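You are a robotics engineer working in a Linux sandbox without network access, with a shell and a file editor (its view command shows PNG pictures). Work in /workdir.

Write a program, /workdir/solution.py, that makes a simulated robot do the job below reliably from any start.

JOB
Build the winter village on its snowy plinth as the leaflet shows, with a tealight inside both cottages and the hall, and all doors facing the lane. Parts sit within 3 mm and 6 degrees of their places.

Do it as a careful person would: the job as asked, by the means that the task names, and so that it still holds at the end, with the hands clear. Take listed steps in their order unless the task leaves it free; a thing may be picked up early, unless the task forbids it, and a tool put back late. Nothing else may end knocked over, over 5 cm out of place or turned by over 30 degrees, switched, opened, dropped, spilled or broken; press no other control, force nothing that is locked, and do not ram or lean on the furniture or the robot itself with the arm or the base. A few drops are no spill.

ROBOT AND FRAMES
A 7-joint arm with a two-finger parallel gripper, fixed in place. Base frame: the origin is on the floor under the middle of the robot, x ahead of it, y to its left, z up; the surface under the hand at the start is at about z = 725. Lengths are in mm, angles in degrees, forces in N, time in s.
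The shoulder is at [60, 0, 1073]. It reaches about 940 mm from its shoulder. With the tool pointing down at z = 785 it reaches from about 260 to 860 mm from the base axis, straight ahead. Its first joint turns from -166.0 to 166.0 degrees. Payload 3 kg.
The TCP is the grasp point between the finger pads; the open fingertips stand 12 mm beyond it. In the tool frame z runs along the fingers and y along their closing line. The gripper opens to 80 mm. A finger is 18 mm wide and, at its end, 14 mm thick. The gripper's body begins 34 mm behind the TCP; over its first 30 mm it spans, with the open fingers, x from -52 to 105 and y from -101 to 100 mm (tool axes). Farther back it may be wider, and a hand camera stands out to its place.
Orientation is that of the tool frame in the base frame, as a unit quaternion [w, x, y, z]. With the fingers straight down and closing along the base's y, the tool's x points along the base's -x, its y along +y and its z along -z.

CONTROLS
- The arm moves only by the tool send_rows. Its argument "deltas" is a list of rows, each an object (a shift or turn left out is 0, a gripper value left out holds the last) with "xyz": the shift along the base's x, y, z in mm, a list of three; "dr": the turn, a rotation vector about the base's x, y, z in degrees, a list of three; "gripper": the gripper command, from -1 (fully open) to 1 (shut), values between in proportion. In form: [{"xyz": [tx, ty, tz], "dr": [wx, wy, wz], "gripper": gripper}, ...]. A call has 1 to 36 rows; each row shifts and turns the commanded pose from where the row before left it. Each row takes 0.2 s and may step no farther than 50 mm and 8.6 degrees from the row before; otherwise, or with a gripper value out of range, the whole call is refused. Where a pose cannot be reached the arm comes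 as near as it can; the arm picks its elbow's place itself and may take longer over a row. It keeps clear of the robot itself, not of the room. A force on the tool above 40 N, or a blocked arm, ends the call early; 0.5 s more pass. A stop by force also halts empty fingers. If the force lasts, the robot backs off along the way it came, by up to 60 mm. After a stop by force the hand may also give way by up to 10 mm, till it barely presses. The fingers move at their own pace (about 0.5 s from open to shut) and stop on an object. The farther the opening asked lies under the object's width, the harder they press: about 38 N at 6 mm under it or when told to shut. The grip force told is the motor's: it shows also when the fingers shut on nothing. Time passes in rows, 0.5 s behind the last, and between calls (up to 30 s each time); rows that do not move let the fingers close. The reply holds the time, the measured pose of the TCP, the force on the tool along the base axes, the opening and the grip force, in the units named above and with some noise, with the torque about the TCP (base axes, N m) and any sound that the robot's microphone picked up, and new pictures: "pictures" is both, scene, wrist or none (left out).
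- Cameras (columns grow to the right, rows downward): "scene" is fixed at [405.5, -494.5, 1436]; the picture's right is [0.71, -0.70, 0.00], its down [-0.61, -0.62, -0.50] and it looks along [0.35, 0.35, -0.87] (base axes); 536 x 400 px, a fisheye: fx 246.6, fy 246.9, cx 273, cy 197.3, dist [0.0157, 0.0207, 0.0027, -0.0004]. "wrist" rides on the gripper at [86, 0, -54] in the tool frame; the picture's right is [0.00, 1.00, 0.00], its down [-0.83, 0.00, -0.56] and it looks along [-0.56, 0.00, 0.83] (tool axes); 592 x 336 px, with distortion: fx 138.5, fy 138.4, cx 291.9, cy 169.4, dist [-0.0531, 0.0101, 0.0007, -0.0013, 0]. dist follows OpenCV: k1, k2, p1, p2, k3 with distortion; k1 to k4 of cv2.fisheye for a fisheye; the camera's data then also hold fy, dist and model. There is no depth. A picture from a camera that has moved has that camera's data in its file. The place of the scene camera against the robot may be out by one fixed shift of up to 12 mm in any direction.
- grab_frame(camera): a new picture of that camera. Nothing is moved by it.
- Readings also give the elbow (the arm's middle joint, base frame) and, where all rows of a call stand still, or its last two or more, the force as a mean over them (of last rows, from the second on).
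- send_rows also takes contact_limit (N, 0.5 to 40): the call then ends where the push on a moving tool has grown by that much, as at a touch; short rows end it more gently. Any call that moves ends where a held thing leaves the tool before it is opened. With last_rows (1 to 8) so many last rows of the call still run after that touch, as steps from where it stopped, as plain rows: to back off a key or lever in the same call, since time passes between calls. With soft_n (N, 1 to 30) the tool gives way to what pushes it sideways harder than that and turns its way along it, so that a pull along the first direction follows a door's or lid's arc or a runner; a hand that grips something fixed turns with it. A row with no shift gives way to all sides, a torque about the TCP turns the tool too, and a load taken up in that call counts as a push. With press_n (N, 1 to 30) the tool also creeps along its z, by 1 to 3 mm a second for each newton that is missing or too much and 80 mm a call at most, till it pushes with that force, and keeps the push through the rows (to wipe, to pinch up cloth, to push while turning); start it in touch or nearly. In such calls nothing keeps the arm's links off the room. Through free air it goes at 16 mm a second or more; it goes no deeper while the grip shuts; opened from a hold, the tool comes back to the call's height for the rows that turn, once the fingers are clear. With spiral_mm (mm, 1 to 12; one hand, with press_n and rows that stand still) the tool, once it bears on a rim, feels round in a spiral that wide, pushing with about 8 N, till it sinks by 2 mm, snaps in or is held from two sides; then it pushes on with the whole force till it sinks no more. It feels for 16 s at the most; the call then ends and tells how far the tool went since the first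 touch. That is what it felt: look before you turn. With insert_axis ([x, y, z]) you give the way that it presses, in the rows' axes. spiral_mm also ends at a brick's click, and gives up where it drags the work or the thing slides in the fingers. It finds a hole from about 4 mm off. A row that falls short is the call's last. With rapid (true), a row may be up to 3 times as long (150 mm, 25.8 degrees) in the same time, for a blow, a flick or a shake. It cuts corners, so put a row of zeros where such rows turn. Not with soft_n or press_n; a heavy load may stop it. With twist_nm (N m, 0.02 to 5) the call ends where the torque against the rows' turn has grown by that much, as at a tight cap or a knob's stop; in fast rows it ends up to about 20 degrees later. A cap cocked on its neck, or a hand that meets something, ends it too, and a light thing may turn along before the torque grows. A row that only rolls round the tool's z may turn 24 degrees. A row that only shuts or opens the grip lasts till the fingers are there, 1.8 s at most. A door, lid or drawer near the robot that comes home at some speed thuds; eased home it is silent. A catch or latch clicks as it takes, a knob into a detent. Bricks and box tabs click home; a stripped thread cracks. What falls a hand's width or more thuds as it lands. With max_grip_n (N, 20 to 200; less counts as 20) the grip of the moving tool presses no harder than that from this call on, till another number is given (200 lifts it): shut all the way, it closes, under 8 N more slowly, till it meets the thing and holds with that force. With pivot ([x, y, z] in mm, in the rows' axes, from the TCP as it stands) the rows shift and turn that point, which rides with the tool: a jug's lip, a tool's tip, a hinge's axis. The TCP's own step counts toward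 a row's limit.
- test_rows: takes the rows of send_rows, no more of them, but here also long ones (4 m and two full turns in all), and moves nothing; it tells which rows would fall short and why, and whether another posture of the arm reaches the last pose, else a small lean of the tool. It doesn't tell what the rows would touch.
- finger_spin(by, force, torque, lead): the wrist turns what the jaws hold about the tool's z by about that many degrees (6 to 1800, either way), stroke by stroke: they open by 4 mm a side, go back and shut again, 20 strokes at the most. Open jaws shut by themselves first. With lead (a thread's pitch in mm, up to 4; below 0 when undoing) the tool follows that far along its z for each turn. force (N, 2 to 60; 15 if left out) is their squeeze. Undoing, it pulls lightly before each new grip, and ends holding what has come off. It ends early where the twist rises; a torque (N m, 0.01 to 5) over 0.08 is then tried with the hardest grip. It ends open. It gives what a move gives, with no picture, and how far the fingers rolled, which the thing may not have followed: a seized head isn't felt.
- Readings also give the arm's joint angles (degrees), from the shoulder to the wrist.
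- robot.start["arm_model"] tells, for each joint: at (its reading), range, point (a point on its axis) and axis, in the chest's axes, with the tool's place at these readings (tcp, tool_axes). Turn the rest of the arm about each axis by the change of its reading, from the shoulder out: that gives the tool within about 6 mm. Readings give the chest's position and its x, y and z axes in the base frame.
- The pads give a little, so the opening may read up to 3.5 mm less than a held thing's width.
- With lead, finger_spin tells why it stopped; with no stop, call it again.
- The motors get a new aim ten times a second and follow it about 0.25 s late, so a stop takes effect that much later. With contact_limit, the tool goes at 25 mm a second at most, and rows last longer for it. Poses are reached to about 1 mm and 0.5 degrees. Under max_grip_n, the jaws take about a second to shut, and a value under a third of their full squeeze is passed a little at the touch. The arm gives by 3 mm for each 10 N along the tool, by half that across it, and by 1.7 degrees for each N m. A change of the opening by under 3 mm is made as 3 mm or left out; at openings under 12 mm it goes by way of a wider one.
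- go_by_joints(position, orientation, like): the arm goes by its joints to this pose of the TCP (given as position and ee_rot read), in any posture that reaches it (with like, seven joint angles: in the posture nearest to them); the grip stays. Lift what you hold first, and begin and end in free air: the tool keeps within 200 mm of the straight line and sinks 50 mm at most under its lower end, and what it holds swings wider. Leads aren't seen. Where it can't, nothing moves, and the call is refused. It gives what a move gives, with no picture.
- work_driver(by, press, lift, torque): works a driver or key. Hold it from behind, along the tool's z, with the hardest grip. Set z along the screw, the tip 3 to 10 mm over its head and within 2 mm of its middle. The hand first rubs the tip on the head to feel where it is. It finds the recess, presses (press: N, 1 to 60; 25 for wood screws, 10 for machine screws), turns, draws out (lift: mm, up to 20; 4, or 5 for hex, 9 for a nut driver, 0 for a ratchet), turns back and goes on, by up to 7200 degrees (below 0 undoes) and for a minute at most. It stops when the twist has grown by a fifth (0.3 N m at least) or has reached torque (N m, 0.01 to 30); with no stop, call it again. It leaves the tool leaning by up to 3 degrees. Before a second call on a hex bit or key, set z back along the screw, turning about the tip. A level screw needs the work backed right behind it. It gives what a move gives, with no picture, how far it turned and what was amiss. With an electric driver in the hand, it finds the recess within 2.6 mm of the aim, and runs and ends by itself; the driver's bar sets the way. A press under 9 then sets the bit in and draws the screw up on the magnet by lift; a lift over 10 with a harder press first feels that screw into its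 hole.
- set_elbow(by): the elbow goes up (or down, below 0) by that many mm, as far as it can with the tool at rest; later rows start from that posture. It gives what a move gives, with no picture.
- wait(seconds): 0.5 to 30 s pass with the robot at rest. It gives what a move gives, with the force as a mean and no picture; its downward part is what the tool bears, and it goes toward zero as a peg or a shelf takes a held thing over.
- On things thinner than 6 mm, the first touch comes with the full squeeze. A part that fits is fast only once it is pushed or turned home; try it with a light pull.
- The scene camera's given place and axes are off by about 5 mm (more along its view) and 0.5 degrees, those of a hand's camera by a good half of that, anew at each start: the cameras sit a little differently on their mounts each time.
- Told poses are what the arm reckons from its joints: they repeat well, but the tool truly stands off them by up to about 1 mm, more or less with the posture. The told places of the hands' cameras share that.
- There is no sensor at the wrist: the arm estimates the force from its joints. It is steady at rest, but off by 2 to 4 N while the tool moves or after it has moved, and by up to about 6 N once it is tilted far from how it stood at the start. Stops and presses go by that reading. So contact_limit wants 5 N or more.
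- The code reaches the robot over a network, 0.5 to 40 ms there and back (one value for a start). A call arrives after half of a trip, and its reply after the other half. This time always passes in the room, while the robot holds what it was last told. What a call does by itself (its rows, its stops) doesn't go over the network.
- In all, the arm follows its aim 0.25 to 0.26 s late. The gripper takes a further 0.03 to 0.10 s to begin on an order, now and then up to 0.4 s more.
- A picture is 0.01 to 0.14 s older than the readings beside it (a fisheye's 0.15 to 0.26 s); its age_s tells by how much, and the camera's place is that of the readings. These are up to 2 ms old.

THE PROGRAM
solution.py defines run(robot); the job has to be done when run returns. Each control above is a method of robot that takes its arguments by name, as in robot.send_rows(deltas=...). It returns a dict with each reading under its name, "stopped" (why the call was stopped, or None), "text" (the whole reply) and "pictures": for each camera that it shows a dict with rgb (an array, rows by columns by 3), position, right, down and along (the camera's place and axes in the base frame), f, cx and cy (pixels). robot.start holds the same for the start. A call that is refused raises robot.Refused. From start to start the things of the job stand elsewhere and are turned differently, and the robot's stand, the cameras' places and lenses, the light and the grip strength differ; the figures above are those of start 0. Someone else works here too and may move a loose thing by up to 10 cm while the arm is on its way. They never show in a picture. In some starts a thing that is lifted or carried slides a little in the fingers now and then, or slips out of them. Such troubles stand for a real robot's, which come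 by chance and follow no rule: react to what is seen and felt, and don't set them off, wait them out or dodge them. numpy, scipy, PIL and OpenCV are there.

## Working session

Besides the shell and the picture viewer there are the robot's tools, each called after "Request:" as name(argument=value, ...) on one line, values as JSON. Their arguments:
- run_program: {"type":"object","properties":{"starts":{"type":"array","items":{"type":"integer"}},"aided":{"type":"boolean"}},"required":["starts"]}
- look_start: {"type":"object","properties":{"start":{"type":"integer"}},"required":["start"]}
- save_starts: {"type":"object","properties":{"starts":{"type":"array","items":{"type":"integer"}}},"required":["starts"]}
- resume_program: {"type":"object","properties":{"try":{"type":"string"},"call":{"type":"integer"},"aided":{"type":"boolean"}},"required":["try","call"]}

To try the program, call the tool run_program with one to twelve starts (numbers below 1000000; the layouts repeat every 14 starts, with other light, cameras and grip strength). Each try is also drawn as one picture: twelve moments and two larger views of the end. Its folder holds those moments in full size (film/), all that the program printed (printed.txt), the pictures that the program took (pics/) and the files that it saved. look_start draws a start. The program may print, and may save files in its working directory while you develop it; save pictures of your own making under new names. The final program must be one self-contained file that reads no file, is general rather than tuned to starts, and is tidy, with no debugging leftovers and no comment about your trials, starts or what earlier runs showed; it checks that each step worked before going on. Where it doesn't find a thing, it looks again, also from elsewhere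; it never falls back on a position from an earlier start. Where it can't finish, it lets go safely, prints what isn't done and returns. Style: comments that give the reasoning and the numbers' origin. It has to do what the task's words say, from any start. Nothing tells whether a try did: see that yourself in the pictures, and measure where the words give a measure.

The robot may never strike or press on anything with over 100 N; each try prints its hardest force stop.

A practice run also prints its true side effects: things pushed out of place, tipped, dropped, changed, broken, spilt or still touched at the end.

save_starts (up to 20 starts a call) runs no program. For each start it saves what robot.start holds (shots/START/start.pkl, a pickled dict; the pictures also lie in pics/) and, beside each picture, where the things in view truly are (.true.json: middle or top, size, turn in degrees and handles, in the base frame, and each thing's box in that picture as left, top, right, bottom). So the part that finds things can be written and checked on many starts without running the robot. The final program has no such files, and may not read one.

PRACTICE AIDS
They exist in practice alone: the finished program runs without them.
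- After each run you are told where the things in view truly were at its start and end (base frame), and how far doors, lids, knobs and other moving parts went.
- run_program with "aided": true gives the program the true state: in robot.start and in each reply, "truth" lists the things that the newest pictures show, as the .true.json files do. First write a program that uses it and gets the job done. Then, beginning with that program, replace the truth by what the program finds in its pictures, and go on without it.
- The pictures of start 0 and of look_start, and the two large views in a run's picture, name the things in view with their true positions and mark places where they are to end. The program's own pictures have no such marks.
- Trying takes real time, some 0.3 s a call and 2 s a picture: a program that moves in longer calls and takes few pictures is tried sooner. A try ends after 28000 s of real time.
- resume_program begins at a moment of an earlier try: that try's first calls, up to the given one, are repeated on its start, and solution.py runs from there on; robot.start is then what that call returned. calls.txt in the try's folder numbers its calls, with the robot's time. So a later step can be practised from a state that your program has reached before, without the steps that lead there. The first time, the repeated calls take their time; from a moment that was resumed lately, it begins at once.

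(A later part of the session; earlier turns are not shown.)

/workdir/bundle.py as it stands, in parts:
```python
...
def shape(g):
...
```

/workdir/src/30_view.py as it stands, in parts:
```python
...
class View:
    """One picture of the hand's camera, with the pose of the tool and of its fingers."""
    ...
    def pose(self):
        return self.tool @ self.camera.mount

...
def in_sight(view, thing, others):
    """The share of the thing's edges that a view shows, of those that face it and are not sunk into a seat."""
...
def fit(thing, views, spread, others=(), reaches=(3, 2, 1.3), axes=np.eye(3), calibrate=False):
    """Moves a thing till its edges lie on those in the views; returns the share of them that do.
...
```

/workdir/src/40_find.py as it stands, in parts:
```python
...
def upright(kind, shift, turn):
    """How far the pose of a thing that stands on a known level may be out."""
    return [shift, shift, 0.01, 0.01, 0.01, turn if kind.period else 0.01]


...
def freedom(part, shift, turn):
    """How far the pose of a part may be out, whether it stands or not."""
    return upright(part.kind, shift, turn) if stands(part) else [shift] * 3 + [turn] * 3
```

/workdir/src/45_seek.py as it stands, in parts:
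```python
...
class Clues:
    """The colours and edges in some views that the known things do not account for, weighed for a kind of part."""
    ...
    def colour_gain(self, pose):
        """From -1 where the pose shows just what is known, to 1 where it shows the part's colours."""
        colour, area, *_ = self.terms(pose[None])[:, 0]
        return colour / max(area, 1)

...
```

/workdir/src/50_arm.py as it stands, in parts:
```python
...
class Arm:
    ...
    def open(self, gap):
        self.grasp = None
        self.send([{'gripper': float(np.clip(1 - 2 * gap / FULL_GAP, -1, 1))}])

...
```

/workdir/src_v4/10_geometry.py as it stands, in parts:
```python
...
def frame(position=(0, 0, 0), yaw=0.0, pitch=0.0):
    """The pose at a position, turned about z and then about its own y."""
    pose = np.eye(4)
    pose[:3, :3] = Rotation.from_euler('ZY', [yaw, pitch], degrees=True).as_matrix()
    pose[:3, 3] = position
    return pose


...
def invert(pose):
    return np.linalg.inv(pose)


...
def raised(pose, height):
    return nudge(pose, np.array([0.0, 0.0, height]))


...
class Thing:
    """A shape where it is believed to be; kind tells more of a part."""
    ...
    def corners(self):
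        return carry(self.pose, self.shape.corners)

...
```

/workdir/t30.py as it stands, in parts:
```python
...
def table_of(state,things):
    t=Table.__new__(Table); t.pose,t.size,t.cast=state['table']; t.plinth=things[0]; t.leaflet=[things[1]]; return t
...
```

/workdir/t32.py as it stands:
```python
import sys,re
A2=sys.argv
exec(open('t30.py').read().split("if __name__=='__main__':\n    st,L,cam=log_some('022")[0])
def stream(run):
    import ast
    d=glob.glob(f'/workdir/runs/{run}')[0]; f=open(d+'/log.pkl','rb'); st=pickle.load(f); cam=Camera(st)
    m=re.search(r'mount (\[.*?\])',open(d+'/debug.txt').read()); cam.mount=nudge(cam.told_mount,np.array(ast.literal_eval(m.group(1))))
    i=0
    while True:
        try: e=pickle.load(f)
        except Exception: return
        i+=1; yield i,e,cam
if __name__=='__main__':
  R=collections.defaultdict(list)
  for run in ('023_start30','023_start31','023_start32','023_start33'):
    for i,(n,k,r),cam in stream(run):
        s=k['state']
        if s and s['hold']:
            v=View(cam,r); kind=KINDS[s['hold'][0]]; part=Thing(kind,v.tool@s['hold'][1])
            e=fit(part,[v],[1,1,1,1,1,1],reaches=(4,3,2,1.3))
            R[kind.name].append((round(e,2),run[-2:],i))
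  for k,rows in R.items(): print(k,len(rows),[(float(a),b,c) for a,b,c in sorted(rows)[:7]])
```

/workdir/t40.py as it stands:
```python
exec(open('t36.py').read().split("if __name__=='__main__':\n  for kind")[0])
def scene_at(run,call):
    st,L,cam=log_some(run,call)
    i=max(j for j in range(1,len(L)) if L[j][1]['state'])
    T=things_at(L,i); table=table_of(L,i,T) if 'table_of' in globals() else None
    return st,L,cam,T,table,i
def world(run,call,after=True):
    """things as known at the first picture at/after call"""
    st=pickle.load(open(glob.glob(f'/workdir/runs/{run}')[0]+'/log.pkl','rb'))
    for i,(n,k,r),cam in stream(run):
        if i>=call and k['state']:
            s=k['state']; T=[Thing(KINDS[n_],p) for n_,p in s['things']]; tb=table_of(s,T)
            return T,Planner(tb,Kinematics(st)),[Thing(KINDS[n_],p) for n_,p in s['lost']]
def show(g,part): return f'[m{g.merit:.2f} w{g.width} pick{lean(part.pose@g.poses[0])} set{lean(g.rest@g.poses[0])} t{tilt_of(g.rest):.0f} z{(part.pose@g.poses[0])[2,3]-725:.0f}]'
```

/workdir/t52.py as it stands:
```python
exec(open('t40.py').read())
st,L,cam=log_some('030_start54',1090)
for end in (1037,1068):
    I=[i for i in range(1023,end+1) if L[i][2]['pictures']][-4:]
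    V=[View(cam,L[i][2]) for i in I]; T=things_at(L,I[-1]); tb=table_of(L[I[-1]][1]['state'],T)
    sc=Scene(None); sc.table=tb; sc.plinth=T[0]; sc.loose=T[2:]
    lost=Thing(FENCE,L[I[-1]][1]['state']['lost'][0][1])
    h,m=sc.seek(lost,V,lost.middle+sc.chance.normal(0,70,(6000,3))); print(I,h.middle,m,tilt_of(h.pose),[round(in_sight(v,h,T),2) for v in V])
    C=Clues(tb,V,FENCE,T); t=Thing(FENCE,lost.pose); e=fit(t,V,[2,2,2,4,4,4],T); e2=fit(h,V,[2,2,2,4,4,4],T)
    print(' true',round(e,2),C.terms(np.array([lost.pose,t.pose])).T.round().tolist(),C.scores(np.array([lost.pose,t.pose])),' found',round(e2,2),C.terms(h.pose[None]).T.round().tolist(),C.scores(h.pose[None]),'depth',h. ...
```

```bash
cd /workdir && cat src/00_head.py src/20_parts.py && cat x_stat.py && cat ev.py && cat chk.py
```

```text
"""Builds the winter village on its plinth, step by step as the leaflet shows.

The hand's camera is calibrated on the plinth and the parts are found by colour and outline. Each
part is then measured again from close by, gripped, measured in the hand together with the plinth,
and lowered into its recess, which leaves it 0.8 mm of play a side. A part that has been moved or has
slipped is sought afresh in any pose, and stood up if it lies. At the end the village is looked over.

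Lengths are in mm, angles in degrees, and poses are 4 x 4 matrices in the base frame unless said
otherwise.
"""
import collections
import contextlib
import functools
import itertools

import cv2
import numpy as np
from scipy.spatial import ConvexHull
from scipy.spatial.transform import Rotation



# ---------------------------------------------------------------------------- the hand and kit

FULL_GAP = 80.0
CAMERA_PLACE = (86, 0, -54)
TABLE = 725.0           # as told; the plinth's pictures refine it
# Kept from each joint's end for the corrections that follow a plan. The elbow needs little, since
# the arm can swing it aside.
JOINT_RESERVE = np.array([8, 8, 8, 2, 8, 5, 6])


@functools.cache
def fingers(gap):
    """The pads (told: 18 x 14, ending 12 beyond the TCP) and the shanks that flare behind them."""
    solids = []
    for side in (-1, 1):
        solids.append(box(18, 14, -10, 12, y=side * (gap / 2 + 7)))
        solids.append(np.vstack([rectangle(18, 12, -9, y=side * (gap / 2 + 9)),
                                 rectangle(22, 24, -35, y=side * (gap / 2 + 18))]))
    return Shape([(None, solid) for solid in solids], spacing=3)


@functools.cache
def hand_outline(gap):
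    """What the hand covers in its own pictures."""
    return Shape([(None, box(60, 202, -100, -35))] + [(None, s.corners) for s in fingers(gap).solids], spacing=50)


# The told extents of the gripper's body, split into the pieces that the scene camera shows.
HAND_BODY = Shape([(None, corners) for corners in (
    np.vstack([rectangle(46, 202, -34), rectangle(64, 204, -100)]),      # palm
    box(30, 48, -100, -42, x=-38),                                       # box at its back
    box(36, 34, -86, -44, x=90),                                         # camera
    box(90, 16, -112, -72, x=45),                                        # camera's stalk
    box(110, 204, -165, -100), box(130, 130, -280, -165))], spacing=5)   # wrist

# Two opposite faces to pinch: the tool's yaws on the part, the width between the faces, how far
# they run to either side of the middle (0 on turned parts), their bottom and top, and how far they
# lie off the part's middle along the closing line.
Faces = collections.namedtuple('Faces', 'yaws width run bottom top aside', defaults=[0])
# Spots (x, z) on a front wall's marks and beside them, and the weights of log red, green and blue
# by which the marks stand out by about 1.
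Front = collections.namedtuple('Front', 'marks plain weights')
ACROSS_X, ACROSS_Y, ANY_SIDE, ALL_ROUND = (90, 270), (0, 180), range(0, 360, 90), range(0, 360, 15)


class Kind:
    """A sort of part, measured from pictures. Its origin is the middle of its foot.

    period is the turn after which its outline repeats (0: round), depth how far its foot ends under
    the top that it is set into, and tips the least and greatest height of the fingertips on it.
    front tells the wall with the door, which looks along -y, and sag how much farther than other
    parts it can slide without falling.
    """

    def __init__(self, name, solids, rims=(), period=0, faces=(), depth=7.0, tips=(9, 90), front=None, sag=0, **looks):
        self.name, self.period, self.faces, self.front = name, period, faces, front
        self.depth, self.tips, self.sag = depth, tips, sag
        self.shape = Shape(solids, rims, **looks)
        self.centroid = np.average([solid.centroid for solid in self.shape.solids], axis=0,
                                   weights=[solid.hull.volume for solid in self.shape.solids])
        self.colours = sorted({solid.colour for solid in self.shape.solids} - {None})

    def footprint(self, colour):
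        """The outline from above of the pieces in one colour, and the heights at which it holds."""
        corners = np.vstack([solid.corners for solid in self.shape.solids if solid.colour == colour])
        reach = np.linalg.norm(corners[:, :2], axis=1)
        widest = corners[reach > reach.max() - 0.7, 2]
        heights = (widest.min() + 2, widest.max() - 2) if np.ptp(widest) > 30 else (widest.mean(),)
        return corners[ConvexHull(corners[:, :2]).vertices], heights


def walls(name, colour, width, depth, faces, front):
    """An open box, 62 high, with walls of 4."""
    rims = [rectangle(width - 8, depth - 8, 62), rectangle(width - 8, depth - 8, 0)[::-1]]
    return Kind(name, [(colour, box(width, depth, 0, 62))], rims, 180, faces, front=front,
                hollows=[box(width - 8, depth - 8, -50, 112)])


def cottage(colour, weights):
    # The brown door hardly shows on red, but only the front has windows in a gable wall.
    return walls(f'{colour} cottage', colour, 58, 76,
                 [Faces(ACROSS_X, 58, 38, 0, 62), Faces(ACROSS_Y, 76, 29, 0, 62)],
                 Front([(-12, 48), (12, 48), (12, 28)], [(-12, 59), (0, 58), (12, 59), (12, 10), (0, 10)], weights))


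def roof(name, length, ridge, axis):
    """Two slopes on a spigot that fits the walls; it is taken by its chimney, whose cap may catch a slip."""
    spigot = (length - 15.6, 48.4) if axis == 'x' else (48.4, length - 15.6)
    top = ridge + 18
    return Kind(name, [('white', prism([(0, ridge), (-32, 8.5), (32, 8.5), (-31, 7), (31, 7)], length, axis)),
                       ('brown', box(16, 16, ridge - 10, top - 2)), ('white', box(16.5, 16.5, top - 2, top)),
                       (None, box(*spigot, 0, 7.5))],
                period=180, faces=[Faces(ANY_SIDE, 16, 8, ridge - 8, top)], sag=12)


CHURCH_DOOR = Front(*([(x, z) for x in (-out, out) for z in (11, 16, 21)] for out in (3, 15)), (0, -0.5, 0))
SOCKET = 27.6
# A tealight is low, so the fingertips go with it into the house's recess, 5 over its foot.
TEALIGHT = Kind('tealight', [('white', lathe((38, 0), (38, 20))), ('amber', lathe((5.5, 20), (8, 26), (1, 36)))],
                faces=[Faces(ALL_ROUND, 38, 0, 0, 20)], depth=12.0, tips=(7, 15))
RED, BLUE = cottage('red', (0, 0.7, 0)), cottage('blue', (0, 1.1, -0.8))
# The hall is longer than the hand opens; endwise it can be taken by one wall only.
HALL = walls('hall', 'cream', 100, 58, [Faces(ACROSS_Y, 58, 50, 0, 62), Faces(ACROSS_X, 4, 25, 0, 62, 48),
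                                        Faces(ACROSS_X, 4, 25, 0, 62, -48)], CHURCH_DOOR)
SHORT_ROOF, LONG_ROOF = roof('short roof', 82, 41, 'y'), roof('long roof', 106, 43, 'x')
TOWER = Kind('tower', [('cream', box(42, 42, 0, 88))], [rectangle(SOCKET, SOCKET, 88)], 90,
             [Faces(ANY_SIDE, 42, 21, 0, 88)], front=CHURCH_DOOR)
BELFRY = Kind('belfry', [('brown', box(38, 38, 7, 39)), (None, box(26, 26, 0, 7.5))],
              [rectangle(SOCKET, SOCKET, 39)], 90, [Faces(ANY_SIDE, 38, 19, 7, 39)])
# The spire is wider than the belfry, so the fingertips may reach down past its skirt.
SPIRE = Kind('spire', [('teal', np.vstack([box(41, 41, 7, 18), rectangle(5, 5, 59)])), (None, box(26, 26, 0, 7.5)),
                       ('amber', lathe((2, 60), (5.4, 62), (5.4, 63.5), (2, 65.4)))],
             period=90, faces=[Faces(ANY_SIDE, 41, 20, 7, 18)], tips=(2.5, 12))
# At other heights the rim of the lamp's cap meets a groove in the pads and may stay caught in it.
LAMP = Kind('lamp', [('black', lathe((24, 0), (24, 7), (6, 10))), ('black', lathe((5, 8), (5, 56))),
                     ('amber', lathe((15, 55), (15, 66.5))), ('black', lathe((17, 66.5), (17, 67.2), (1, 76)))],
            faces=[Faces(ALL_ROUND, 17, 0, 55, 67)], tips=(53, 53))
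FIR = Kind('fir', [('brown', lathe((30, 0), (30, 9))), ('green', lathe((36, 11), (36, 21), (18, 31))),
                   ('green', lathe((28, 31.5), (28, 39), (13.5, 50))), ('green', lathe((20, 50), (20, 58), (0, 76)))],
           faces=[Faces(ALL_ROUND, 20, 0, 50, 58)], tips=(44, 52), dark=True)
# Only a hand that lies along the fence has room in front of the church, so it is pinched endwise.
FENCE = Kind('fence', [('white', box(80, 18, 0, 7)), ('brown', box(75, 4, 7, 37))],
             period=180, faces=[Faces(ACROSS_X, 75, 2, 10, 33), Faces(ACROSS_Y, 4, 37, 10, 33)])

# The leaflet's steps 2 to 8: each part, its x and y on the plinth, and the step it stands on, if
# any. The lane lies on the plinth's -y side, so no part is turned against the plinth.
Step = collections.namedtuple('Step', 'name kind x y on', defaults=[None])
STEPS = [
    Step("red cottage's tealight", TEALIGHT, -165, 40), Step("hall's tealight", TEALIGHT, 34, 50),
    Step("blue cottage's tealight", TEALIGHT, 168, 40),
    Step('red cottage', RED, -165, 40), Step('hall', HALL, 34, 50), Step('blue cottage', BLUE, 168, 40),
    Step("red cottage's roof", SHORT_ROOF, -165, 40, 'red cottage'), Step("hall's roof", LONG_ROOF, 34, 50, 'hall'),
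    Step("blue cottage's roof", SHORT_ROOF, 168, 40, 'blue cottage'),
    Step('tower', TOWER, -62, 50), Step('belfry', BELFRY, -62, 50, 'tower'), Step('spire', SPIRE, -62, 50, 'belfry'),
    Step('fence', FENCE, -35, -62), Step('left lamp', LAMP, -118, -62), Step('right lamp', LAMP, 75, -68),
    Step('left fir', FIR, -190, -62), Step('middle fir', FIR, 108, -20), Step('right fir', FIR, 185, -62)]
PLINTH_TOP, RECESS_FLOOR, WELL_FLOOR, PLAY = 22.0, 15.0, 10.0, 0.8


def recess(step):
    """The rim of the recess that takes a step's part: its foot, with the play all round."""
    width, depth = np.ptp(step.kind.shape.solids[0].corners[:, :2], axis=0) + 2 * PLAY
    if step.kind.period:
        return rectangle(width, depth, PLINTH_TOP, step.x, step.y)
    return ring(width, PLINTH_TOP, step.x, step.y, corners=24)


RECESSES = [recess(step) for step in STEPS if step.on is None and step.kind is not TEALIGHT]
LANES = [rectangle(198, 18, PLINTH_TOP, -75, -30.5), rectangle(24, 120, PLINTH_TOP, 34, -40)]
PLINTH = Kind('plinth', [('white', box(440, 200, 0, PLINTH_TOP))], RECESSES, period=360, spacing=4.0,
              hollows=[np.vstack([rim + (0, 0, RECESS_FLOOR - PLINTH_TOP), rim + (0, 0, 50)]) for rim in RECESSES[:3]])
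# An A3 card that stands like a tent; its printed side looks along -y.
LEAFLET = Kind('leaflet', [('white', prism([(-98, 0), (97, 0), (22, 278), (25, 278)], 420, 'x'))],
               period=360, spacing=8.0)
import pickle, traceback, time, zlib
np.set_printoptions(suppress=True,precision=1,linewidth=200)
DBG=open('debug.txt','w'); LOG=open('log.pkl','wb')
def dbg(*a): print(*a,file=DBG,flush=True)
NAMES={'snowy plinth':PLINTH,'battery tealight':TEALIGHT,'red cottage':RED,'blue cottage':BLUE,'short snowy roof':SHORT_ROOF,'long snowy roof':LONG_ROOF,'cream church hall':HALL,'cream church tower':TOWER,'brown belfry':BELFRY,'teal spire':SPIRE,'green wooden fir':FIR,'black lamp post':LAMP,'brown picket fence':FENCE,'winter village leaflet':LEAFLET}
class Spy:
    def __init__(s,robot): s.r=robot; s.start=robot.start; s.Refused=robot.Refused; s.n=0; s.extra=0; s.drop=None; s.tag=''; s.seen={}; pickle.dump(robot.start,LOG)
    def __getattr__(s,name):
        def call(**k):
            if s.n>CAP: raise RuntimeError('call cap')
            drop=s.drop is not None and name=='send_rows' and B.arm.grasp
            if drop:
                rows=[dict(x) for x in k['deltas']]; at_=int(s.drop*len(rows)); s.drop=None
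                rows=rows[:at_+2]; rows[at_]['gripper']=float(np.clip(1-2*(B.arm.grasp+9)/80,-1,1))
                s.r.send_rows(deltas=rows); s.extra+=1; k=dict(deltas=[{'gripper':1.0}]); dbg('DROP',B.scene.hold.part.kind.name,at_,'call',s.n)
            try: r=getattr(s.r,name)(**k)
            except s.Refused as e:
                dbg('   [ REFUSED',name,str(e)[:150],']'); raise
            s.n+=1
            if drop: r['stopped']='dropped on purpose'
            sc=B.scene; state=None
            if r['pictures'] and sc.planner:
                state=dict(things=[(t.kind.name,t.pose.copy()) for t in sc.things],lost=[(t.kind.name,t.pose.copy()) for t in sc.lost],table=(sc.table.pose.copy(),sc.table.size,sc.table.cast),hold=sc.hold and (sc.hold.part.kind.name,sc.hold.pose.copy()))
            pickle.dump((name,dict(k,tag=s.tag,state=state),r),LOG); LOG.flush()
            extra=[l for l in r['text'].split('\n') if l.split(':')[0] not in ('t','position','ee_rot','wrist_force','wrist_torque','finger_gap','finger_force','joint angles','elbow','chest position','chest axes','truth') and 'pics/' not in l and 'joints allow' not in l and not l.startswith('truth') and 'mean' not in l and 'stops so far' not in l and not l.startswith('stopped') and 'max_grip' not in l and 'grip presses' not in l]
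            if (r['stopped'] and 'as was asked' not in r['stopped']) or extra: dbg('   [',s.n,name,'t',r['t'],(r['stopped'] or '')[:70],extra,r['position'],r['wrist_force'],r['finger_gap'],']')
            return r
        return call
def lean(p): return round(np.degrees(np.arctan2(*((frame(yaw=-yaw_of(p))@p)[[0,2],2]*(1,-1)))))
def true_of(reply,thing,far=40):
    c=[t for t in reply.get('truth',[]) if NAMES.get(t['name']) is thing.kind]
    if not c: return None
    t=min(c,key=lambda t:np.linalg.norm(np.array(t['centre'])-thing.middle))
    return t if np.linalg.norm(np.array(t['centre'])-thing.middle)<far else None
def err(thing,far=40):
    t=true_of(B.arm.reply,thing,far)
    if t is None: return 'no truth'
    P=360 if thing.kind.front else thing.kind.period
    return f"err {thing.middle-t['centre']} yaw {((yaw_of(thing.pose)-t['yaw']+P/2)%P-P/2 if P else 0):.1f} tilt {tilt_of(thing.pose):.0f}/{t['tilt']}"
def at(): return f'call {B.arm.robot.n} t {B.arm.reply["t"]}'
def wrapm(cls,name,after=None,before=None):
    f=getattr(cls,name)
    def g(self,*a,**k):
        if before: before(self,*a)
        r=f(self,*a,**k)
        if after: after(self,r,*a)
        return r
    setattr(cls,name,g)
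wrapm(Scene,'survey',lambda s,r,turn:dbg('survey',len(s.loose),'level',round(s.level,2),'mount',step_between(s.arm.camera.told_mount,s.arm.camera.mount).round(2).tolist(),'plinth',err(s.plinth)))
wrapm(Builder,'pick',lambda b,r,part,plan:dbg(f' pick {part.kind.name} {at()} merit {plan.merit:.2f} lean {lean(plan.grip)} h {plan.grip[2,3]:.0f} gap {b.arm.gap} of {plan.width}',err(part)))
wrapm(Builder,'place',lambda b,r,step,turn:dbg(f' placed {step.name} {at()} off',step_between(b.scene.seat(step),b.scene.built[step.name].pose)[:3],err(b.scene.built[step.name])))
wrapm(Builder,'set_down',lambda b,r,pose:dbg(f' ASIDE {at()}',pose[:3,3],'tilt',round(tilt_of(pose))))
wrapm(Builder,'inspect',lambda b,r:dbg(' INSPECTED',at(),len(b.scene.built)))
wrapm(Scene,'lose',lambda s,r,part:dbg('  LOST',part.kind.name,part.middle,at(),err(part,250)))
wrapm(Scene,'add',lambda s,r,part,*v:s.arm.robot.n>40 and dbg('  FOUND',part.kind.name,part.middle,at(),err(part,250)))
def followed(h,r,view):
    d=step_between(h.first,h.pose)
    if np.abs(d).max()>2: dbg('  SLID',h.part.kind.name,at(),d,err(h.part))
wrapm(Scene,'seek',lambda s,r,lost,views,spots:dbg('  SOUGHT',lost.kind.name,at(),len(views),r[0].middle,'merit',round(r[1],2),err(r[0],250)))
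CAP=1100; DROPS=0; DROPPED=collections.Counter()
def maybe_drop(arm,route):
    h=B.scene.hold
    if h and h.is_known and len(route)>3 and DROPPED[h.part.kind]<1 and RNG.random()<DROPS:
        arm.robot.drop=RNG.random()*.95; DROPPED[h.part.kind]+=1
wrapm(Arm,'follow',before=maybe_drop)
wrapm(Hold,'follow',followed)
def sb(self,msg): Exception.__init__(self,msg); dbg('SETBACK',msg,at(),B.arm.reply['position'],B.arm.gap)
Setback.__init__=sb
def run(robot):
    global B,RNG
    RNG=np.random.default_rng(zlib.crc32(robot.start['pictures']['wrist']['rgb'].tobytes()))
    spy=Spy(robot); t0=time.process_time(); B=Builder(spy)
    try: print(main(B))
    except Exception: traceback.print_exc(file=DBG); print('CRASH')
    print('cpu',round(time.process_time()-t0),'built',len(B.scene.built),'calls',spy.n,'+',spy.extra)
def main(b): return b.build()
import sys,glob,re,signal
signal.signal(signal.SIGPIPE,signal.SIG_DFL)
lo,hi=(int(sys.argv[2]),int(sys.argv[3])) if len(sys.argv)>3 else (0,99999)
for d in sorted(glob.glob(f'runs/{sys.argv[1]}*')):
    try: L=open(d+'/debug.txt').read().split('\n')
    except Exception: print(d,'no debug'); continue
    print('==',d[5:],sum(' placed' in l for l in L),'| last:',L[-2][:70] if len(L)>1 else '')
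    out=[];prev=''
    for l in L:
        m=re.search(r'call (\d+)|\[ (\d+) ',l); n=int(m[1] or m[2]) if m else lo
        if not lo<=n<=hi: continue
        w=l.split()[:1]; w=w[0] if w else ''
        what=re.match(r'\s*\w+ ([a-z ]*?) ?(\[|call|\d)',l); what=what[1] if what else ''
        e=re.search(r'err \[(.*?)\] yaw (\S+) tilt (\S+)',l); e=f" e{sum(float(x)**2 for x in e[1].split())**.5:.0f} t{e[3]}" if e else ''
        s=None
        if w=='SOUGHT': s=f"seek {what}@{n} m{re.search(r'merit (\S+)',l)[1]}{e}"
        elif w=='SETBACK': s=f"!{l[8:l.index(' call')][:32]}@{n}"
        elif w=='LOST' and not(prev=='FOUND' and n==pn): s=f"lost {what}@{n}{e}"
        elif w=='ASIDE': s=f"aside@{n} t{l.split()[-1]}"
        elif w=='DROP': s=f"\nDROP {what}@{n}"
        elif w=='SLID': s=f"slid {what}@{n} {re.search(r'\[(.*?)\]',l)[1].split()[2]}{e}"
        elif w=='NOTE' or 'Error' in l or 'REFUSED' in l: s=l[:100]
        elif 'passed its limit' in l: s=f'FORCE@{n}'
        elif 'blocked' in l: s=f'BLOCKED@{n}'
        elif 'since the first touch' in l: s=f'spiral@{n}'
        elif 'out of reach' in l: s=f'short@{n}'
        elif l.startswith('survey') and not l.startswith('survey 18'): s=l[:10]
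        if s and (not out or s!=out[-1]): out.append(s)
        prev,pn=w,n
    print('; '.join(out))
import sys; WHICH=sys.argv[1]
exec(open('t40.py').read())
NAMES={'snowy plinth':PLINTH,'battery tealight':TEALIGHT,'red cottage':RED,'blue cottage':BLUE,'short snowy roof':SHORT_ROOF,'long snowy roof':LONG_ROOF,'cream church hall':HALL,'cream church tower':TOWER,'brown belfry':BELFRY,'teal spire':SPIRE,'green wooden fir':FIR,'black lamp post':LAMP,'brown picket fence':FENCE}
for d in sorted(glob.glob(f'runs/{WHICH}*')):
    last={}; pl=None
    for i,(n,k,r),cam in stream(d.split('/')[-1]):
        for t in r.get('truth',[]) if r['pictures'] else []:
            if t['name']=='snowy plinth': pl=t
        if pl and r['pictures']:
            P=frame(pl['centre'],pl['yaw'])
            for t in r.get('truth',[]):
                kind=NAMES.get(t['name']); c=carry(invert(P),t['centre'])
                for s in STEPS:
                    if s.kind is kind and np.hypot(c[0]-s.x,c[1]-s.y)<8:
                        per=360 if kind.front else kind.period
                        last[s.name]=(np.hypot(c[0]-s.x,c[1]-s.y),t['centre'][2],t['tilt'],((t['yaw']-pl['yaw']+per/2)%per-per/2) if per else 0,i)
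    print(d,len(last),'max off %.1f'%max(v[0] for v in last.values()),'tilt',max(v[2] for v in last.values()),'yaw %.1f'%max(abs(v[3]) for v in last.values()),[(k,v[1],v[2]) for k,v in last.items() if v[2]>1 or 'lamp' in k or 'tealight' in k])
```

```bash
cd /workdir && cat src/30_view.py && sed -n 1,200p src/10_geometry.py | grep -n "def \|class " ; sed -n 200,260p src/10_geometry.py
```

```text
# ------------------------------------------------------------------------------------ pictures

CLEAR_EDGE = 0.08       # contrast from which an edge stands well above the pictures' grain


class Camera:
    """The hand's camera: its lens, and its true place on the tool as far as it is known."""

    def __init__(self, start):
        picture = start['pictures']['wrist']
        self.focal = np.array([picture['f'], picture.get('fy', picture['f'])])
        # The told centre counts from the first pixel's corner, arrays from its middle.
        self.centre = np.array([picture['cx'], picture['cy']]) - 0.5
        self.dist = np.array(picture['dist'], float)
        self.told_mount = frame(CAMERA_PLACE)
        self.told_mount[:3, :3] = told_pose(start)[:3, :3].T @ self.axes(picture)
        self.mount = self.told_mount.copy()
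        rows, columns = picture['rgb'].shape[:2]
        self.all_rays = unit(self.rays(np.stack(np.meshgrid(np.arange(columns), np.arange(rows)), -1)))

    @staticmethod
    def axes(picture):
        return Rotation.from_matrix(np.c_[picture['right'], picture['down'], picture['along']]).as_matrix()

    def project(self, points):
        """Pixels of points given in the camera's frame; those behind it fall far outside."""
        k1, k2, p1, p2, k3 = self.dist
        depth = np.maximum(points[..., 2], 1e-3)
        x, y = (np.clip(points[..., i] / depth, -4, 4) for i in (0, 1))
        r2 = x * x + y * y
        gain = 1 + r2 * (k1 + r2 * (k2 + r2 * k3))
        return np.stack([x * gain + 2 * p1 * x * y + p2 * (r2 + 2 * x * x),
                         y * gain + p1 * (r2 + 2 * y * y) + 2 * p2 * x * y], -1) * self.focal + self.centre

    def rays(self, pixels):
        flat = ((np.asarray(pixels, float) - self.centre) / self.focal).reshape(-1, 1, 2)
        ideal = cv2.undistortPointsIter(flat, np.eye(3), self.dist, None, None, (cv2.TERM_CRITERIA_COUNT, 30, 0))
        return np.c_[ideal.reshape(-1, 2), np.ones(len(flat))]


def told_pose(reply):
    pose = frame(reply['position'])
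    pose[:3, :3] = Rotation.from_quat(np.roll(reply['ee_rot'], -1)).as_matrix()
    return pose


def sample(image, pixels):
    """The image, interpolated at pixels of any leading shape."""
    flat = pixels.reshape(-1, 2).astype(np.float32)
    rows = np.pad(flat, ((0, 1024 - len(flat) % 1024), (0, 0))).reshape(-1, 1024, 2)
    values = cv2.remap(image, rows, None, cv2.INTER_CUBIC, borderMode=cv2.BORDER_REPLICATE)
    return values.reshape(-1, *image.shape[2:])[:len(flat)].reshape(*pixels.shape[:-1], *image.shape[2:])


class View:
    """One picture of the hand's camera, with the pose of the tool and of its fingers."""

    def __init__(self, camera, reply):
        picture = reply['pictures']['wrist']
        self.camera = camera
        # The picture's axes are told more finely than the tool's quaternion.
        self.tool = frame(reply['position'])
        self.tool[:3, :3] = camera.axes(picture) @ camera.told_mount[:3, :3].T
        self.hand = hand_outline(round(reply['finger_gap']))
        # Lenses blur light, not its coded values: edges lie true only in linear light.
        self.light = cv2.GaussianBlur((picture['rgb'].astype(np.float32) / 255) ** 2.2, (0, 0), 0.6)
        self.colours = None

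    def free(self):
        """1 where the picture looks past the hand, 0 on the hand and along the border."""
        rows, columns = self.light.shape[:2]
        pixels = np.stack(np.meshgrid(np.arange(1.5, columns, 4), np.arange(1.5, rows, 4)), -1)
        far = carry(self.camera.mount, 300 * self.camera.rays(pixels))
        hidden = self.hand.hides(far, self.camera.mount[:3, 3], 2).reshape(pixels.shape[:2])
        hidden[[0, -1]] = hidden[:, [0, -1]] = True
        return cv2.resize((~hidden).astype(np.uint8), (columns, rows), interpolation=cv2.INTER_NEAREST)

    @property
    def pose(self):
        return self.tool @ self.camera.mount

    def project(self, points):
        return self.camera.project(carry(invert(self.pose), points))

    def shows(self, points, others=()):
        """Whether points are in the picture and hidden by neither the hand nor other things."""
        pixels = self.project(points)
        seen = ((pixels > 5) & (pixels < np.array(self.light.shape[1::-1]) - 6)).all(axis=1)
        for other in (Thing(self.hand, self.tool), *others):
            seen[seen] = ~other.hides(points[seen], self.pose[:3, 3], 1.5)
        return seen

    def paint(self, image, corner, points, value):
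        """Fills the outline of points in a cutting of the picture that begins at corner."""
        outline = cv2.convexHull(((self.project(points) - corner).clip(-2000, 2000) * 16).round().astype(np.int32))
        cv2.fillConvexPoly(image, outline, value, shift=4)

    def crests(self, blur):
        """For each pixel, the products xx, xy, yy of the light's slope, scaled to about 1 on any clear edge."""
        light = cv2.GaussianBlur(self.light, (0, 0), blur) if blur else self.light
        across, down = (cv2.Scharr(light, -1, *order) / 32 for order in ((1, 0), (0, 1)))
        products = np.stack([across * across, across * down, down * down], -1).sum(axis=2)
        products /= light.mean(axis=2, keepdims=True) + 0.01
        peaks = cv2.dilate(products[..., 0] + products[..., 2], np.ones((3 + 2 * round(blur),) * 2))
        return products / (peaks[..., None] + (CLEAR_EDGE / (2 + blur)) ** 2)

    def find_edges(self, points, directions, reach):
        """Looks for the edge near each point, across its direction and up to reach pixels away.

        Returns the pixels found, the normals searched along and the edges' contrast.
        """
        pixels = self.project(points)
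        along = unit(self.project(points + 0.5 * directions) - pixels)
        normals = along[:, ::-1] * (1, -1)
        offsets = np.arange(-reach - 1, reach + 1.1, 0.25)
        lines = pixels[:, None] + offsets[:, None] * normals[:, None]
        profile = sum(sample(self.light, lines + k * along[:, None]) for k in (-1, 0, 1)) / 3
        slope = np.linalg.norm(profile[:, 4:] - profile[:, :-4], axis=2)
        offsets = offsets[2:-2]
        # Contrast is judged against the local light, so that dark edges count like bright ones.
        contrast = slope / np.sqrt(profile[:, 2:-2].mean(axis=2).clip(0) + 0.01)
        peaks = (slope[:, 1:-1] >= slope[:, :-2]) & (slope[:, 1:-1] > slope[:, 2:])
        merit = peaks * np.sqrt(contrast[:, 1:-1]) * np.exp(-0.5 * (offsets[1:-1] / reach) ** 2)
        rows, best = np.arange(len(points)), merit.argmax(axis=1) + 1
        before, peak, after = (slope[rows, best + k] for k in (-1, 0, 1))
        shift = offsets[best] + 0.125 * np.clip((after - before) / (2 * peak - before - after + 1e-9), -1, 1)
        return pixels + shift[:, None] * normals, normals, contrast[rows, best] * (merit.max(axis=1) > 0)


def edges_in(view, thing, others):
    """The thing's edge samples that a view shows, in the thing's own frame."""
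    eye = view.pose[:3, 3]
    edges = thing.shape.seen_edges(carry(invert(thing.pose), eye))
    return edges[view.shows(carry(thing.pose, edges[:, :3]), in_the_way(others, eye, thing))]


def in_sight(view, thing, others):
    """The share of the thing's edges that a view shows, of those that face it and are not sunk into a seat."""
    eye = view.pose[:3, 3]
    points = carry(thing.pose, thing.shape.seen_edges(carry(invert(thing.pose), eye))[:, :3])
    others = in_the_way(others, eye, thing)
    for other in others:
        points = points[other.shape.distance(carry(invert(other.pose), points)) > 1.5]
    return view.shows(points, others).mean() if len(points) >= 8 else 0.0


def in_the_way(others, eye, thing):
    """Those of the other things that come near the line of sight to a thing."""
    sight = thing.middle - eye

    def is_near(other):
        along = np.clip((other.middle - eye) @ sight / (sight @ sight), 0, 1)
        return np.linalg.norm(eye + along * sight - other.middle) < other.shape.size + thing.shape.size

    return [other for other in others if other is not thing and is_near(other)]


def fit(thing, views, spread, others=(), reaches=(3, 2, 1.3), axes=np.eye(3), calibrate=False):
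    """Moves a thing till its edges lie on those in the views; returns the share of them that do.

    spread tells how far the pose may be out, along and about the given axes. With calibrate, the
    camera's place on the tool is fitted as well. Round by round, edges are sought less far away.
    """
    camera, probe = views[0].camera, 0.05
    freedoms = np.kron(np.eye(2), axes.T) * np.array(spread)[:, None]
    # The camera's place is told to about 3 mm and 0.3 degrees.
    slack = np.diag([3, 3, 3, 0.3, 0.3, 0.3]) if calibrate else np.zeros((0, 6))
    first, amounts, share = thing.pose, np.zeros(6 + len(slack)), 0.0
    if calibrate:
        amounts[6:] = step_between(camera.told_mount, camera.mount) / slack.diagonal()
    shown = [(view, edges) for view in views if len(edges := edges_in(view, thing, others)) >= 8]
    for reach in reaches if shown else ():
        misses, rates, weights = [], [], []
        for view, edges in shown:
            local, points = edges[:, :3], carry(thing.pose, edges[:, :3])
            found, normals, contrast = view.find_edges(points, edges[:, 3:6] @ thing.pose[:3, :3].T, reach)
            pixels = view.project(points)
            moved = [view.project(carry(nudge(thing.pose, probe * step), local)) for step in freedoms]
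            moved += [camera.project(carry(invert(view.tool @ nudge(camera.mount, probe * step)), points))
                      for step in slack]
            rates.append(((np.array(moved) - pixels) * normals).sum(axis=2).T / probe)
            misses.append(((found - pixels) * normals).sum(axis=1))
            weights.append(np.clip(contrast / CLEAR_EDGE, 0, 1) ** 2)
        misses, rates, weights = (np.concatenate(rows) for rows in (misses, rates, weights))
        change = np.zeros(len(amounts))
        for _ in range(8):
            # Far misses are other edges. Neighbouring samples err alike, so each counts for a pixel.
            trust = weights / (1 + ((misses - rates @ change) / (reach / 4)) ** 2)
            change = np.linalg.solve((rates.T * trust) @ rates + np.eye(len(amounts)),
                                     (rates.T * trust) @ misses - amounts)
        amounts += change
        thing.pose = nudge(first, amounts[:6] @ freedoms)
        if calibrate:
            camera.mount = nudge(camera.told_mount, amounts[6:] @ slack)
        share = np.mean(weights * (np.abs(misses - rates @ change) < 0.6))
    return share
4:def frame(position=(0, 0, 0), yaw=0.0, pitch=0.0):
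12:def tool_frame(position=(0, 0, 0), yaw=0.0, lean=0.0):
17:def carry(pose, points):
21:def carry_all(poses, points):
26:def invert(pose):
30:def nudge(pose, step):
42:def step_between(start, end):
48:def raised(pose, height):
52:def backed(tool, distance):
57:def yaw_of(pose):
62:def tilt_of(pose):
66:def wrap(angle):
70:def unit(vectors):
74:def ramp(values, start, end):
78:def box(width, depth, bottom, top, x=0.0, y=0.0):
83:def ring(diameter, z, x=0.0, y=0.0, corners=32):
89:def rectangle(width, depth, z, x=0.0, y=0.0):
94:def lathe(*profile):
99:def prism(section, length, axis):
105:def edge_samples(start, end, left, right, spacing):
114:class Solid:
117:    def __init__(self, corners, colour=None):
124:    def centroid(self):
129:    def edges(self, spacing):
138:    def skin(self, spacing):
149:    def distance(self, points):
153:    def span(self, starts, ways, grow=0):
160:    def hides(self, points, eye, grow):
166:class Shape:
169:    def __init__(self, solids, rims=(), hollows=(), spacing=2.0, dark=False):
185:    def distance(self, points):
188:    def clearance(self, points):
192:    def hides(self, points, eye, grow):
196:    def cloud(self, spacing):

    def seen_edges(self, eye):
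        """The edge samples that show from eye: outlines and sharp creases that nothing covers."""
        sight = unit(eye - self.edges[:, :3])
        left, right = ((self.edges[:, i:i + 3] * sight).sum(axis=1) for i in (6, 9))
        sharp = (self.edges[:, 6:9] * self.edges[:, 9:]).sum(axis=1) < 0.85
        edges = self.edges[(np.maximum(left, right) > 0) & (sharp | (left * right < 0))]
        edges = edges[~self.hides(edges[:, :3], eye, -0.1)]
        if self.dark:
            # On a dark thing, an edge with more of the thing behind it does not show.
            edges = edges[~self.hides(edges[:, :3], 2 * edges[:, :3] - eye, -0.1)]
        return edges


class Thing:
    """A shape where it is believed to be; kind tells more of a part."""

    def __init__(self, kind, pose):
        self.kind, self.shape, self.pose = kind, getattr(kind, 'shape', kind), pose

    @property
    def middle(self):
        return carry(self.pose, self.shape.middle)

    @property
    def corners(self):
        return carry(self.pose, self.shape.corners)

    @property
    def top(self):
        return self.corners[:, 2].max()

    @property
    def bottom(self):
        return self.corners[:, 2].min()

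    def distance_to(self, point):
        """Over the table, from the thing's middle."""
        return np.linalg.norm(self.middle[:2] - point[:2])

    def hides(self, points, eye, grow=0):
        back = invert(self.pose)
        return self.shape.hides(carry(back, points), carry(back, eye), grow)

    def depth_in(self, other):
        """How deep the thing reaches into another one's outline."""
        return -other.shape.distance(carry(invert(other.pose) @ self.pose, self.shape.outline)).min()

    def gap_to(self, other, limit):
        """The least distance to another thing (below 0 where they overlap), or limit if it is more."""
        if np.linalg.norm(self.middle - other.middle) < self.shape.size + other.shape.size + limit:
            into = invert(other.pose) @ self.pose
            for shape, points in ((other.shape, carry(into, self.shape.outline)),
                                  (self.shape, carry(invert(into), other.shape.corners))):
                near = points[((points > shape.low - abs(limit)) & (points < shape.high + abs(limit))).all(axis=1)]
                if len(near):
                    limit = min(limit, shape.clearance(near).min())
        return limit
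```

```bash
cd /workdir && cat t36.py | head -40; time python t52.py
```

```text
exec(open('t32.py').read().split("if __name__=='__main__':\n  R=")[0])
def lean(p): return round(np.degrees(np.arctan2(*((frame(yaw=-yaw_of(p))@p)[[0,2],2]*(1,-1)))))
def lying(kind,tilt,yaw=0,spin=0):
    p=frame(yaw=yaw,pitch=tilt)@frame(yaw=spin); t=Thing(kind,p); return Thing(kind,nudge(p,-np.r_[t.middle[:2],t.bottom]))
if __name__=='__main__':
  for kind,tilt,spin in ((LAMP,93,0),(FIR,101,0),(TEALIGHT,90,0),(TEALIGHT,137,0),(HALL,90,90),(HALL,90,0),(RED,90,0),(RED,90,90),(RED,180,0),(TOWER,90,0),(BELFRY,90,0),(BELFRY,180,0),(SPIRE,114,0),(SPIRE,39,0),(FENCE,100,90),(SHORT_ROOF,115,0),(LONG_ROOF,115,90)):
    p=lying(kind,tilt,0,spin); t0=time.time(); G=righting_grips(p)
    print(kind.name,tilt,spin,len(G),round(time.time()-t0,1),' '.join(f'[m{g.merit:.2f} w{g.width} pick{lean(p.pose@g.poses[0])} set{lean(g.rest@g.poses[0])} t{tilt_of(g.rest):.0f} h{g.poses[0][2,3]:.0f}]' for g in G[:9:3]))
[1026, 1029, 1032, 1037] [404.44 144.87 754.43] 0.5380290911080581 120.30244931153295 [np.float64(1.0), np.float64(1.0), np.float64(1.0), np.float64(1.0)]
 true 0.57 [[361.0, 7578.0, 110.0, 34.0], [131.0, 7596.0, 94.0, 60.0]] [542.69 471.84]  found 0.55 [[111.0, 11559.0, 0.0, 80.0]] [588.54] depth 2.9825797667832816
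[1056, 1059, 1062, 1068] [412.93 134.88 751.06] 0.8010473003499504 47.624503437362215 [np.float64(1.0), np.float64(0.0), np.float64(0.71), np.float64(0.58)]
 true 0.51 [[1966.0, 5519.0, 549.0, 20.0], [2098.0, 5606.0, 512.0, 18.0]] [1976.65 2104.89]  found 0.51 [[2392.0, 5567.0, 162.0, -10.0]] [2298.09] depth 10.844784260612169
real	0m39.038s
user	1m6.066s
sys	0m0.655s
```

```bash
cd /workdir && grep -n "def upright" -A8 src/*.py | cut -c1-160; grep -n "def freedom" -A8 src/*.py | cut -c1-160; cat > t53.py <<'E'
exec(open('t40.py').read())
R=collections.defaultdict(lambda:collections.defaultdict(list))
for run in A2[1:]:
    last=collections.deque(maxlen=6)
    for i,(n,k,r),cam in stream(run):
        if r['pictures']: last.append((i,k,r))
    V=[View(cam,r) for i,k,r in last]; T=[Thing(KINDS[n],p) for n,p in last[-1][1]['state']['things']]
    for t in T[2:]:
        O=[o for o in T if o is not t]
        S=[v for v in V if np.linalg.norm(t.middle-v.pose[:3,3])<300 and in_sight(v,t,O)>.3]
        if not S: continue
        w=t.shape.solids[-1].corners if 'roof' in t.kind.name else t.shape.corners[t.shape.corners[:,2]<.1]
        wx,wy=np.ptp(w[:,0]),np.ptp(w[:,1])
        for name,off in (('ok',np.eye(4)),('up',frame([0,0,7])),('tx',frame([0,0,3.5],pitch=np.degrees(7/wx))),('ty',frame(yaw=90)@frame([0,0,3.5],pitch=np.degrees(7/wy))@frame(yaw=-90))):
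            b=Thing(t.kind,t.pose@invert(off)); res=[]
            for z in (0,4):
                tr=Thing(t.kind,raised(b.pose,z)); e=fit(tr,S,[3,3,3,6,6,2],O,reaches=(5,4,3,2,1.3)); res.append((e,np.linalg.norm(tr.corners-b.corners,axis=1).max()))
            s=fit(Thing(t.kind,b.pose),S,upright(t.kind,1,1),O)
            R[t.kind.name][name].append(f'{max(res)[1]:.0f}/{100*(max(res)[0]-s):.0f}')
        # review
        S=[v for v in V if np.linalg.norm(t.middle-v.pose[:3,3])<300 and in_sight(v,t,O)>.5]
        if S:
            tr=Thing(t.kind,t.pose); e=fit(tr,S,freedom(t,3,4),O,reaches=(4,3,2,1.3)); g=Clues(table_of(last[-1][1]['state'],T),S,t.kind,O).colour_gain(tr.pose) if e<.6 else 0
            R[t.kind.name]['rev'].append(f'{e+g/2:.2f}')
for k,v in R.items():
    print(k,' || '.join(n+' '+' '.join(x) for n,x in v.items()))
E
time python t53.py 029_start41 029_start43 029_start45 029_start47 030_start54 2>&1 | cut -c1-600
```

```text
src/40_find.py:284:def upright(kind, shift, turn):
src/40_find.py-285-    """How far the pose of a thing that stands on a known level may be out."""
src/40_find.py-286-    return [shift, shift, 0.01, 0.01, 0.01, turn if kind.period else 0.01]
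src/40_find.py-287-
src/40_find.py-288-
src/40_find.py-289-def stands(part):
src/40_find.py-290-    return tilt_of(part.pose) < 1
src/40_find.py-291-
src/40_find.py-292-
src/40_find.py:293:def freedom(part, shift, turn):
src/40_find.py-294-    """How far the pose of a part may be out, whether it stands or not."""
src/40_find.py-295-    return upright(part.kind, shift, turn) if stands(part) else [shift] * 3 + [turn] * 3
red cottage ok 0/1 1/3 5/8 4/-0 1/0 || up 4/1 4/-0 5/35 1/1 4/24 || tx 8/15 7/34 8/56 7/8 10/11 || ty 5/9 9/15 6/20 7/17 6/29 || rev 0.78 0.85 0.82 0.79 0.95
hall ok 0/-2 1/1 5/-2 2/-1 2/-3 || up 6/25 6/22 5/31 7/18 7/31 || tx 6/10 5/17 7/51 7/17 7/29 || ty 9/44 6/24 9/25 10/37 7/23 || rev 0.81 0.86 0.79 0.67 0.85
blue cottage ok 1/1 4/0 2/2 1/2 4/0 || up 5/24 4/22 5/10 4/26 5/15 || tx 6/23 10/46 8/47 6/18 7/48 || ty 7/17 6/26 6/21 7/27 6/48 || rev 0.92 0.97 0.76 0.91 0.90
short roof ok 1/0 0/-0 1/4 1/-1 3/4 1/5 1/1 0/0 1/4 1/1 || up 7/50 7/39 7/47 7/46 8/33 8/20 7/46 7/49 7/39 7/40 || tx 10/40 9/38 10/34 9/41 7/16 10/27 9/46 10/43 9/29 9/34 || ty 9/45 9/36 9/40 9/36 9/27 8/20 9/38 9/44 8/37 8/34 || rev 0.79 0.70 0.72 0.70 0.74 0.72 0.79 0.72 0.68 0.63
long roof ok 1/1 1/5 1/5 1/6 1/0 || up 7/47 8/51 8/34 8/46 7/40 || tx 9/28 9/40 8/32 8/42 8/39 || ty 10/39 11/32 10/20 9/26 10/22 || rev 0.61 0.61 0.65 0.92 0.63
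tower ok 1/-0 2/1 1/-1 1/4 2/5 || up 8/21 8/21 7/18 8/23 8/19 || tx 8/10 8/8 11/8 12/13 10/12 || ty 4/5 6/12 6/3 6/5 12/8 || rev 0.79 0.77 0.66 0.74 0.76
belfry ok 1/0 2/0 2/-0 1/3 1/-1 || up 5/29 5/13 5/31 4/27 5/31 || tx 5/18 6/53 6/-0 6/11 8/36 || ty 4/4 6/32 5/3 8/46 5/20 || rev 0.70 0.68 0.83 0.72 0.78
spire ok 1/5 1/7 3/25 1/4 1/3 || up 7/30 7/31 8/22 7/27 7/32 || tx 6/19 3/9 14/56 5/13 8/22 || ty 9/14 4/17 9/11 6/12 11/40 || rev 0.61 1.00 0.62 0.63 0.88
fence ok 1/2 2/13 2/5 1/3 3/0 || up 8/23 8/20 8/14 8/28 11/20 || tx 8/20 8/18 8/8 8/23 7/14 || ty 8/17 9/19 13/14 13/24 6/8 || rev 0.63 0.67 0.60 0.69 0.64
lamp ok 1/2 1/-0 2/1 1/1 2/-1 2/2 1/1 1/-1 1/4 1/-0 || up 7/53 7/45 8/44 7/47 7/40 7/25 7/55 7/40 7/47 7/45 || tx 10/7 7/6 8/5 8/7 3/13 8/6 5/11 6/6 4/12 8/4 || ty 5/6 6/8 4/7 5/4 7/10 4/6 3/12 7/7 3/6 3/3 || rev 0.71 0.70 0.71 0.74 0.66 0.85 0.75 0.70 0.74 0.79
fir ok 2/9 2/16 2/19 2/2 2/14 2/18 2/7 4/9 2/5 1/8 2/26 2/25 2/20 1/4 2/20 || up 8/72 8/68 9/70 8/70 8/71 8/74 8/69 9/53 8/63 8/71 8/71 8/67 9/71 7/64 9/72 || tx 17/48 10/23 9/24 16/44 17/50 18/46 10/19 15/30 19/58 17/53 8/12 14/18 17/59 10/23 17/46 || ty 17/49 8/18 8/22 17/49 9/19 8/19 15/39 8/16 18/56 17/50 12/22 8/26 6/18 17/38 14/32 || rev 0.88 0.70 0.74 0.96 0.75 0.81 0.93 0.87 0.77 0.93 0.62 0.68 0.76 0.75 0.73
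real	1m4.551s
user	1m20.887s
sys	0m1.041s
```

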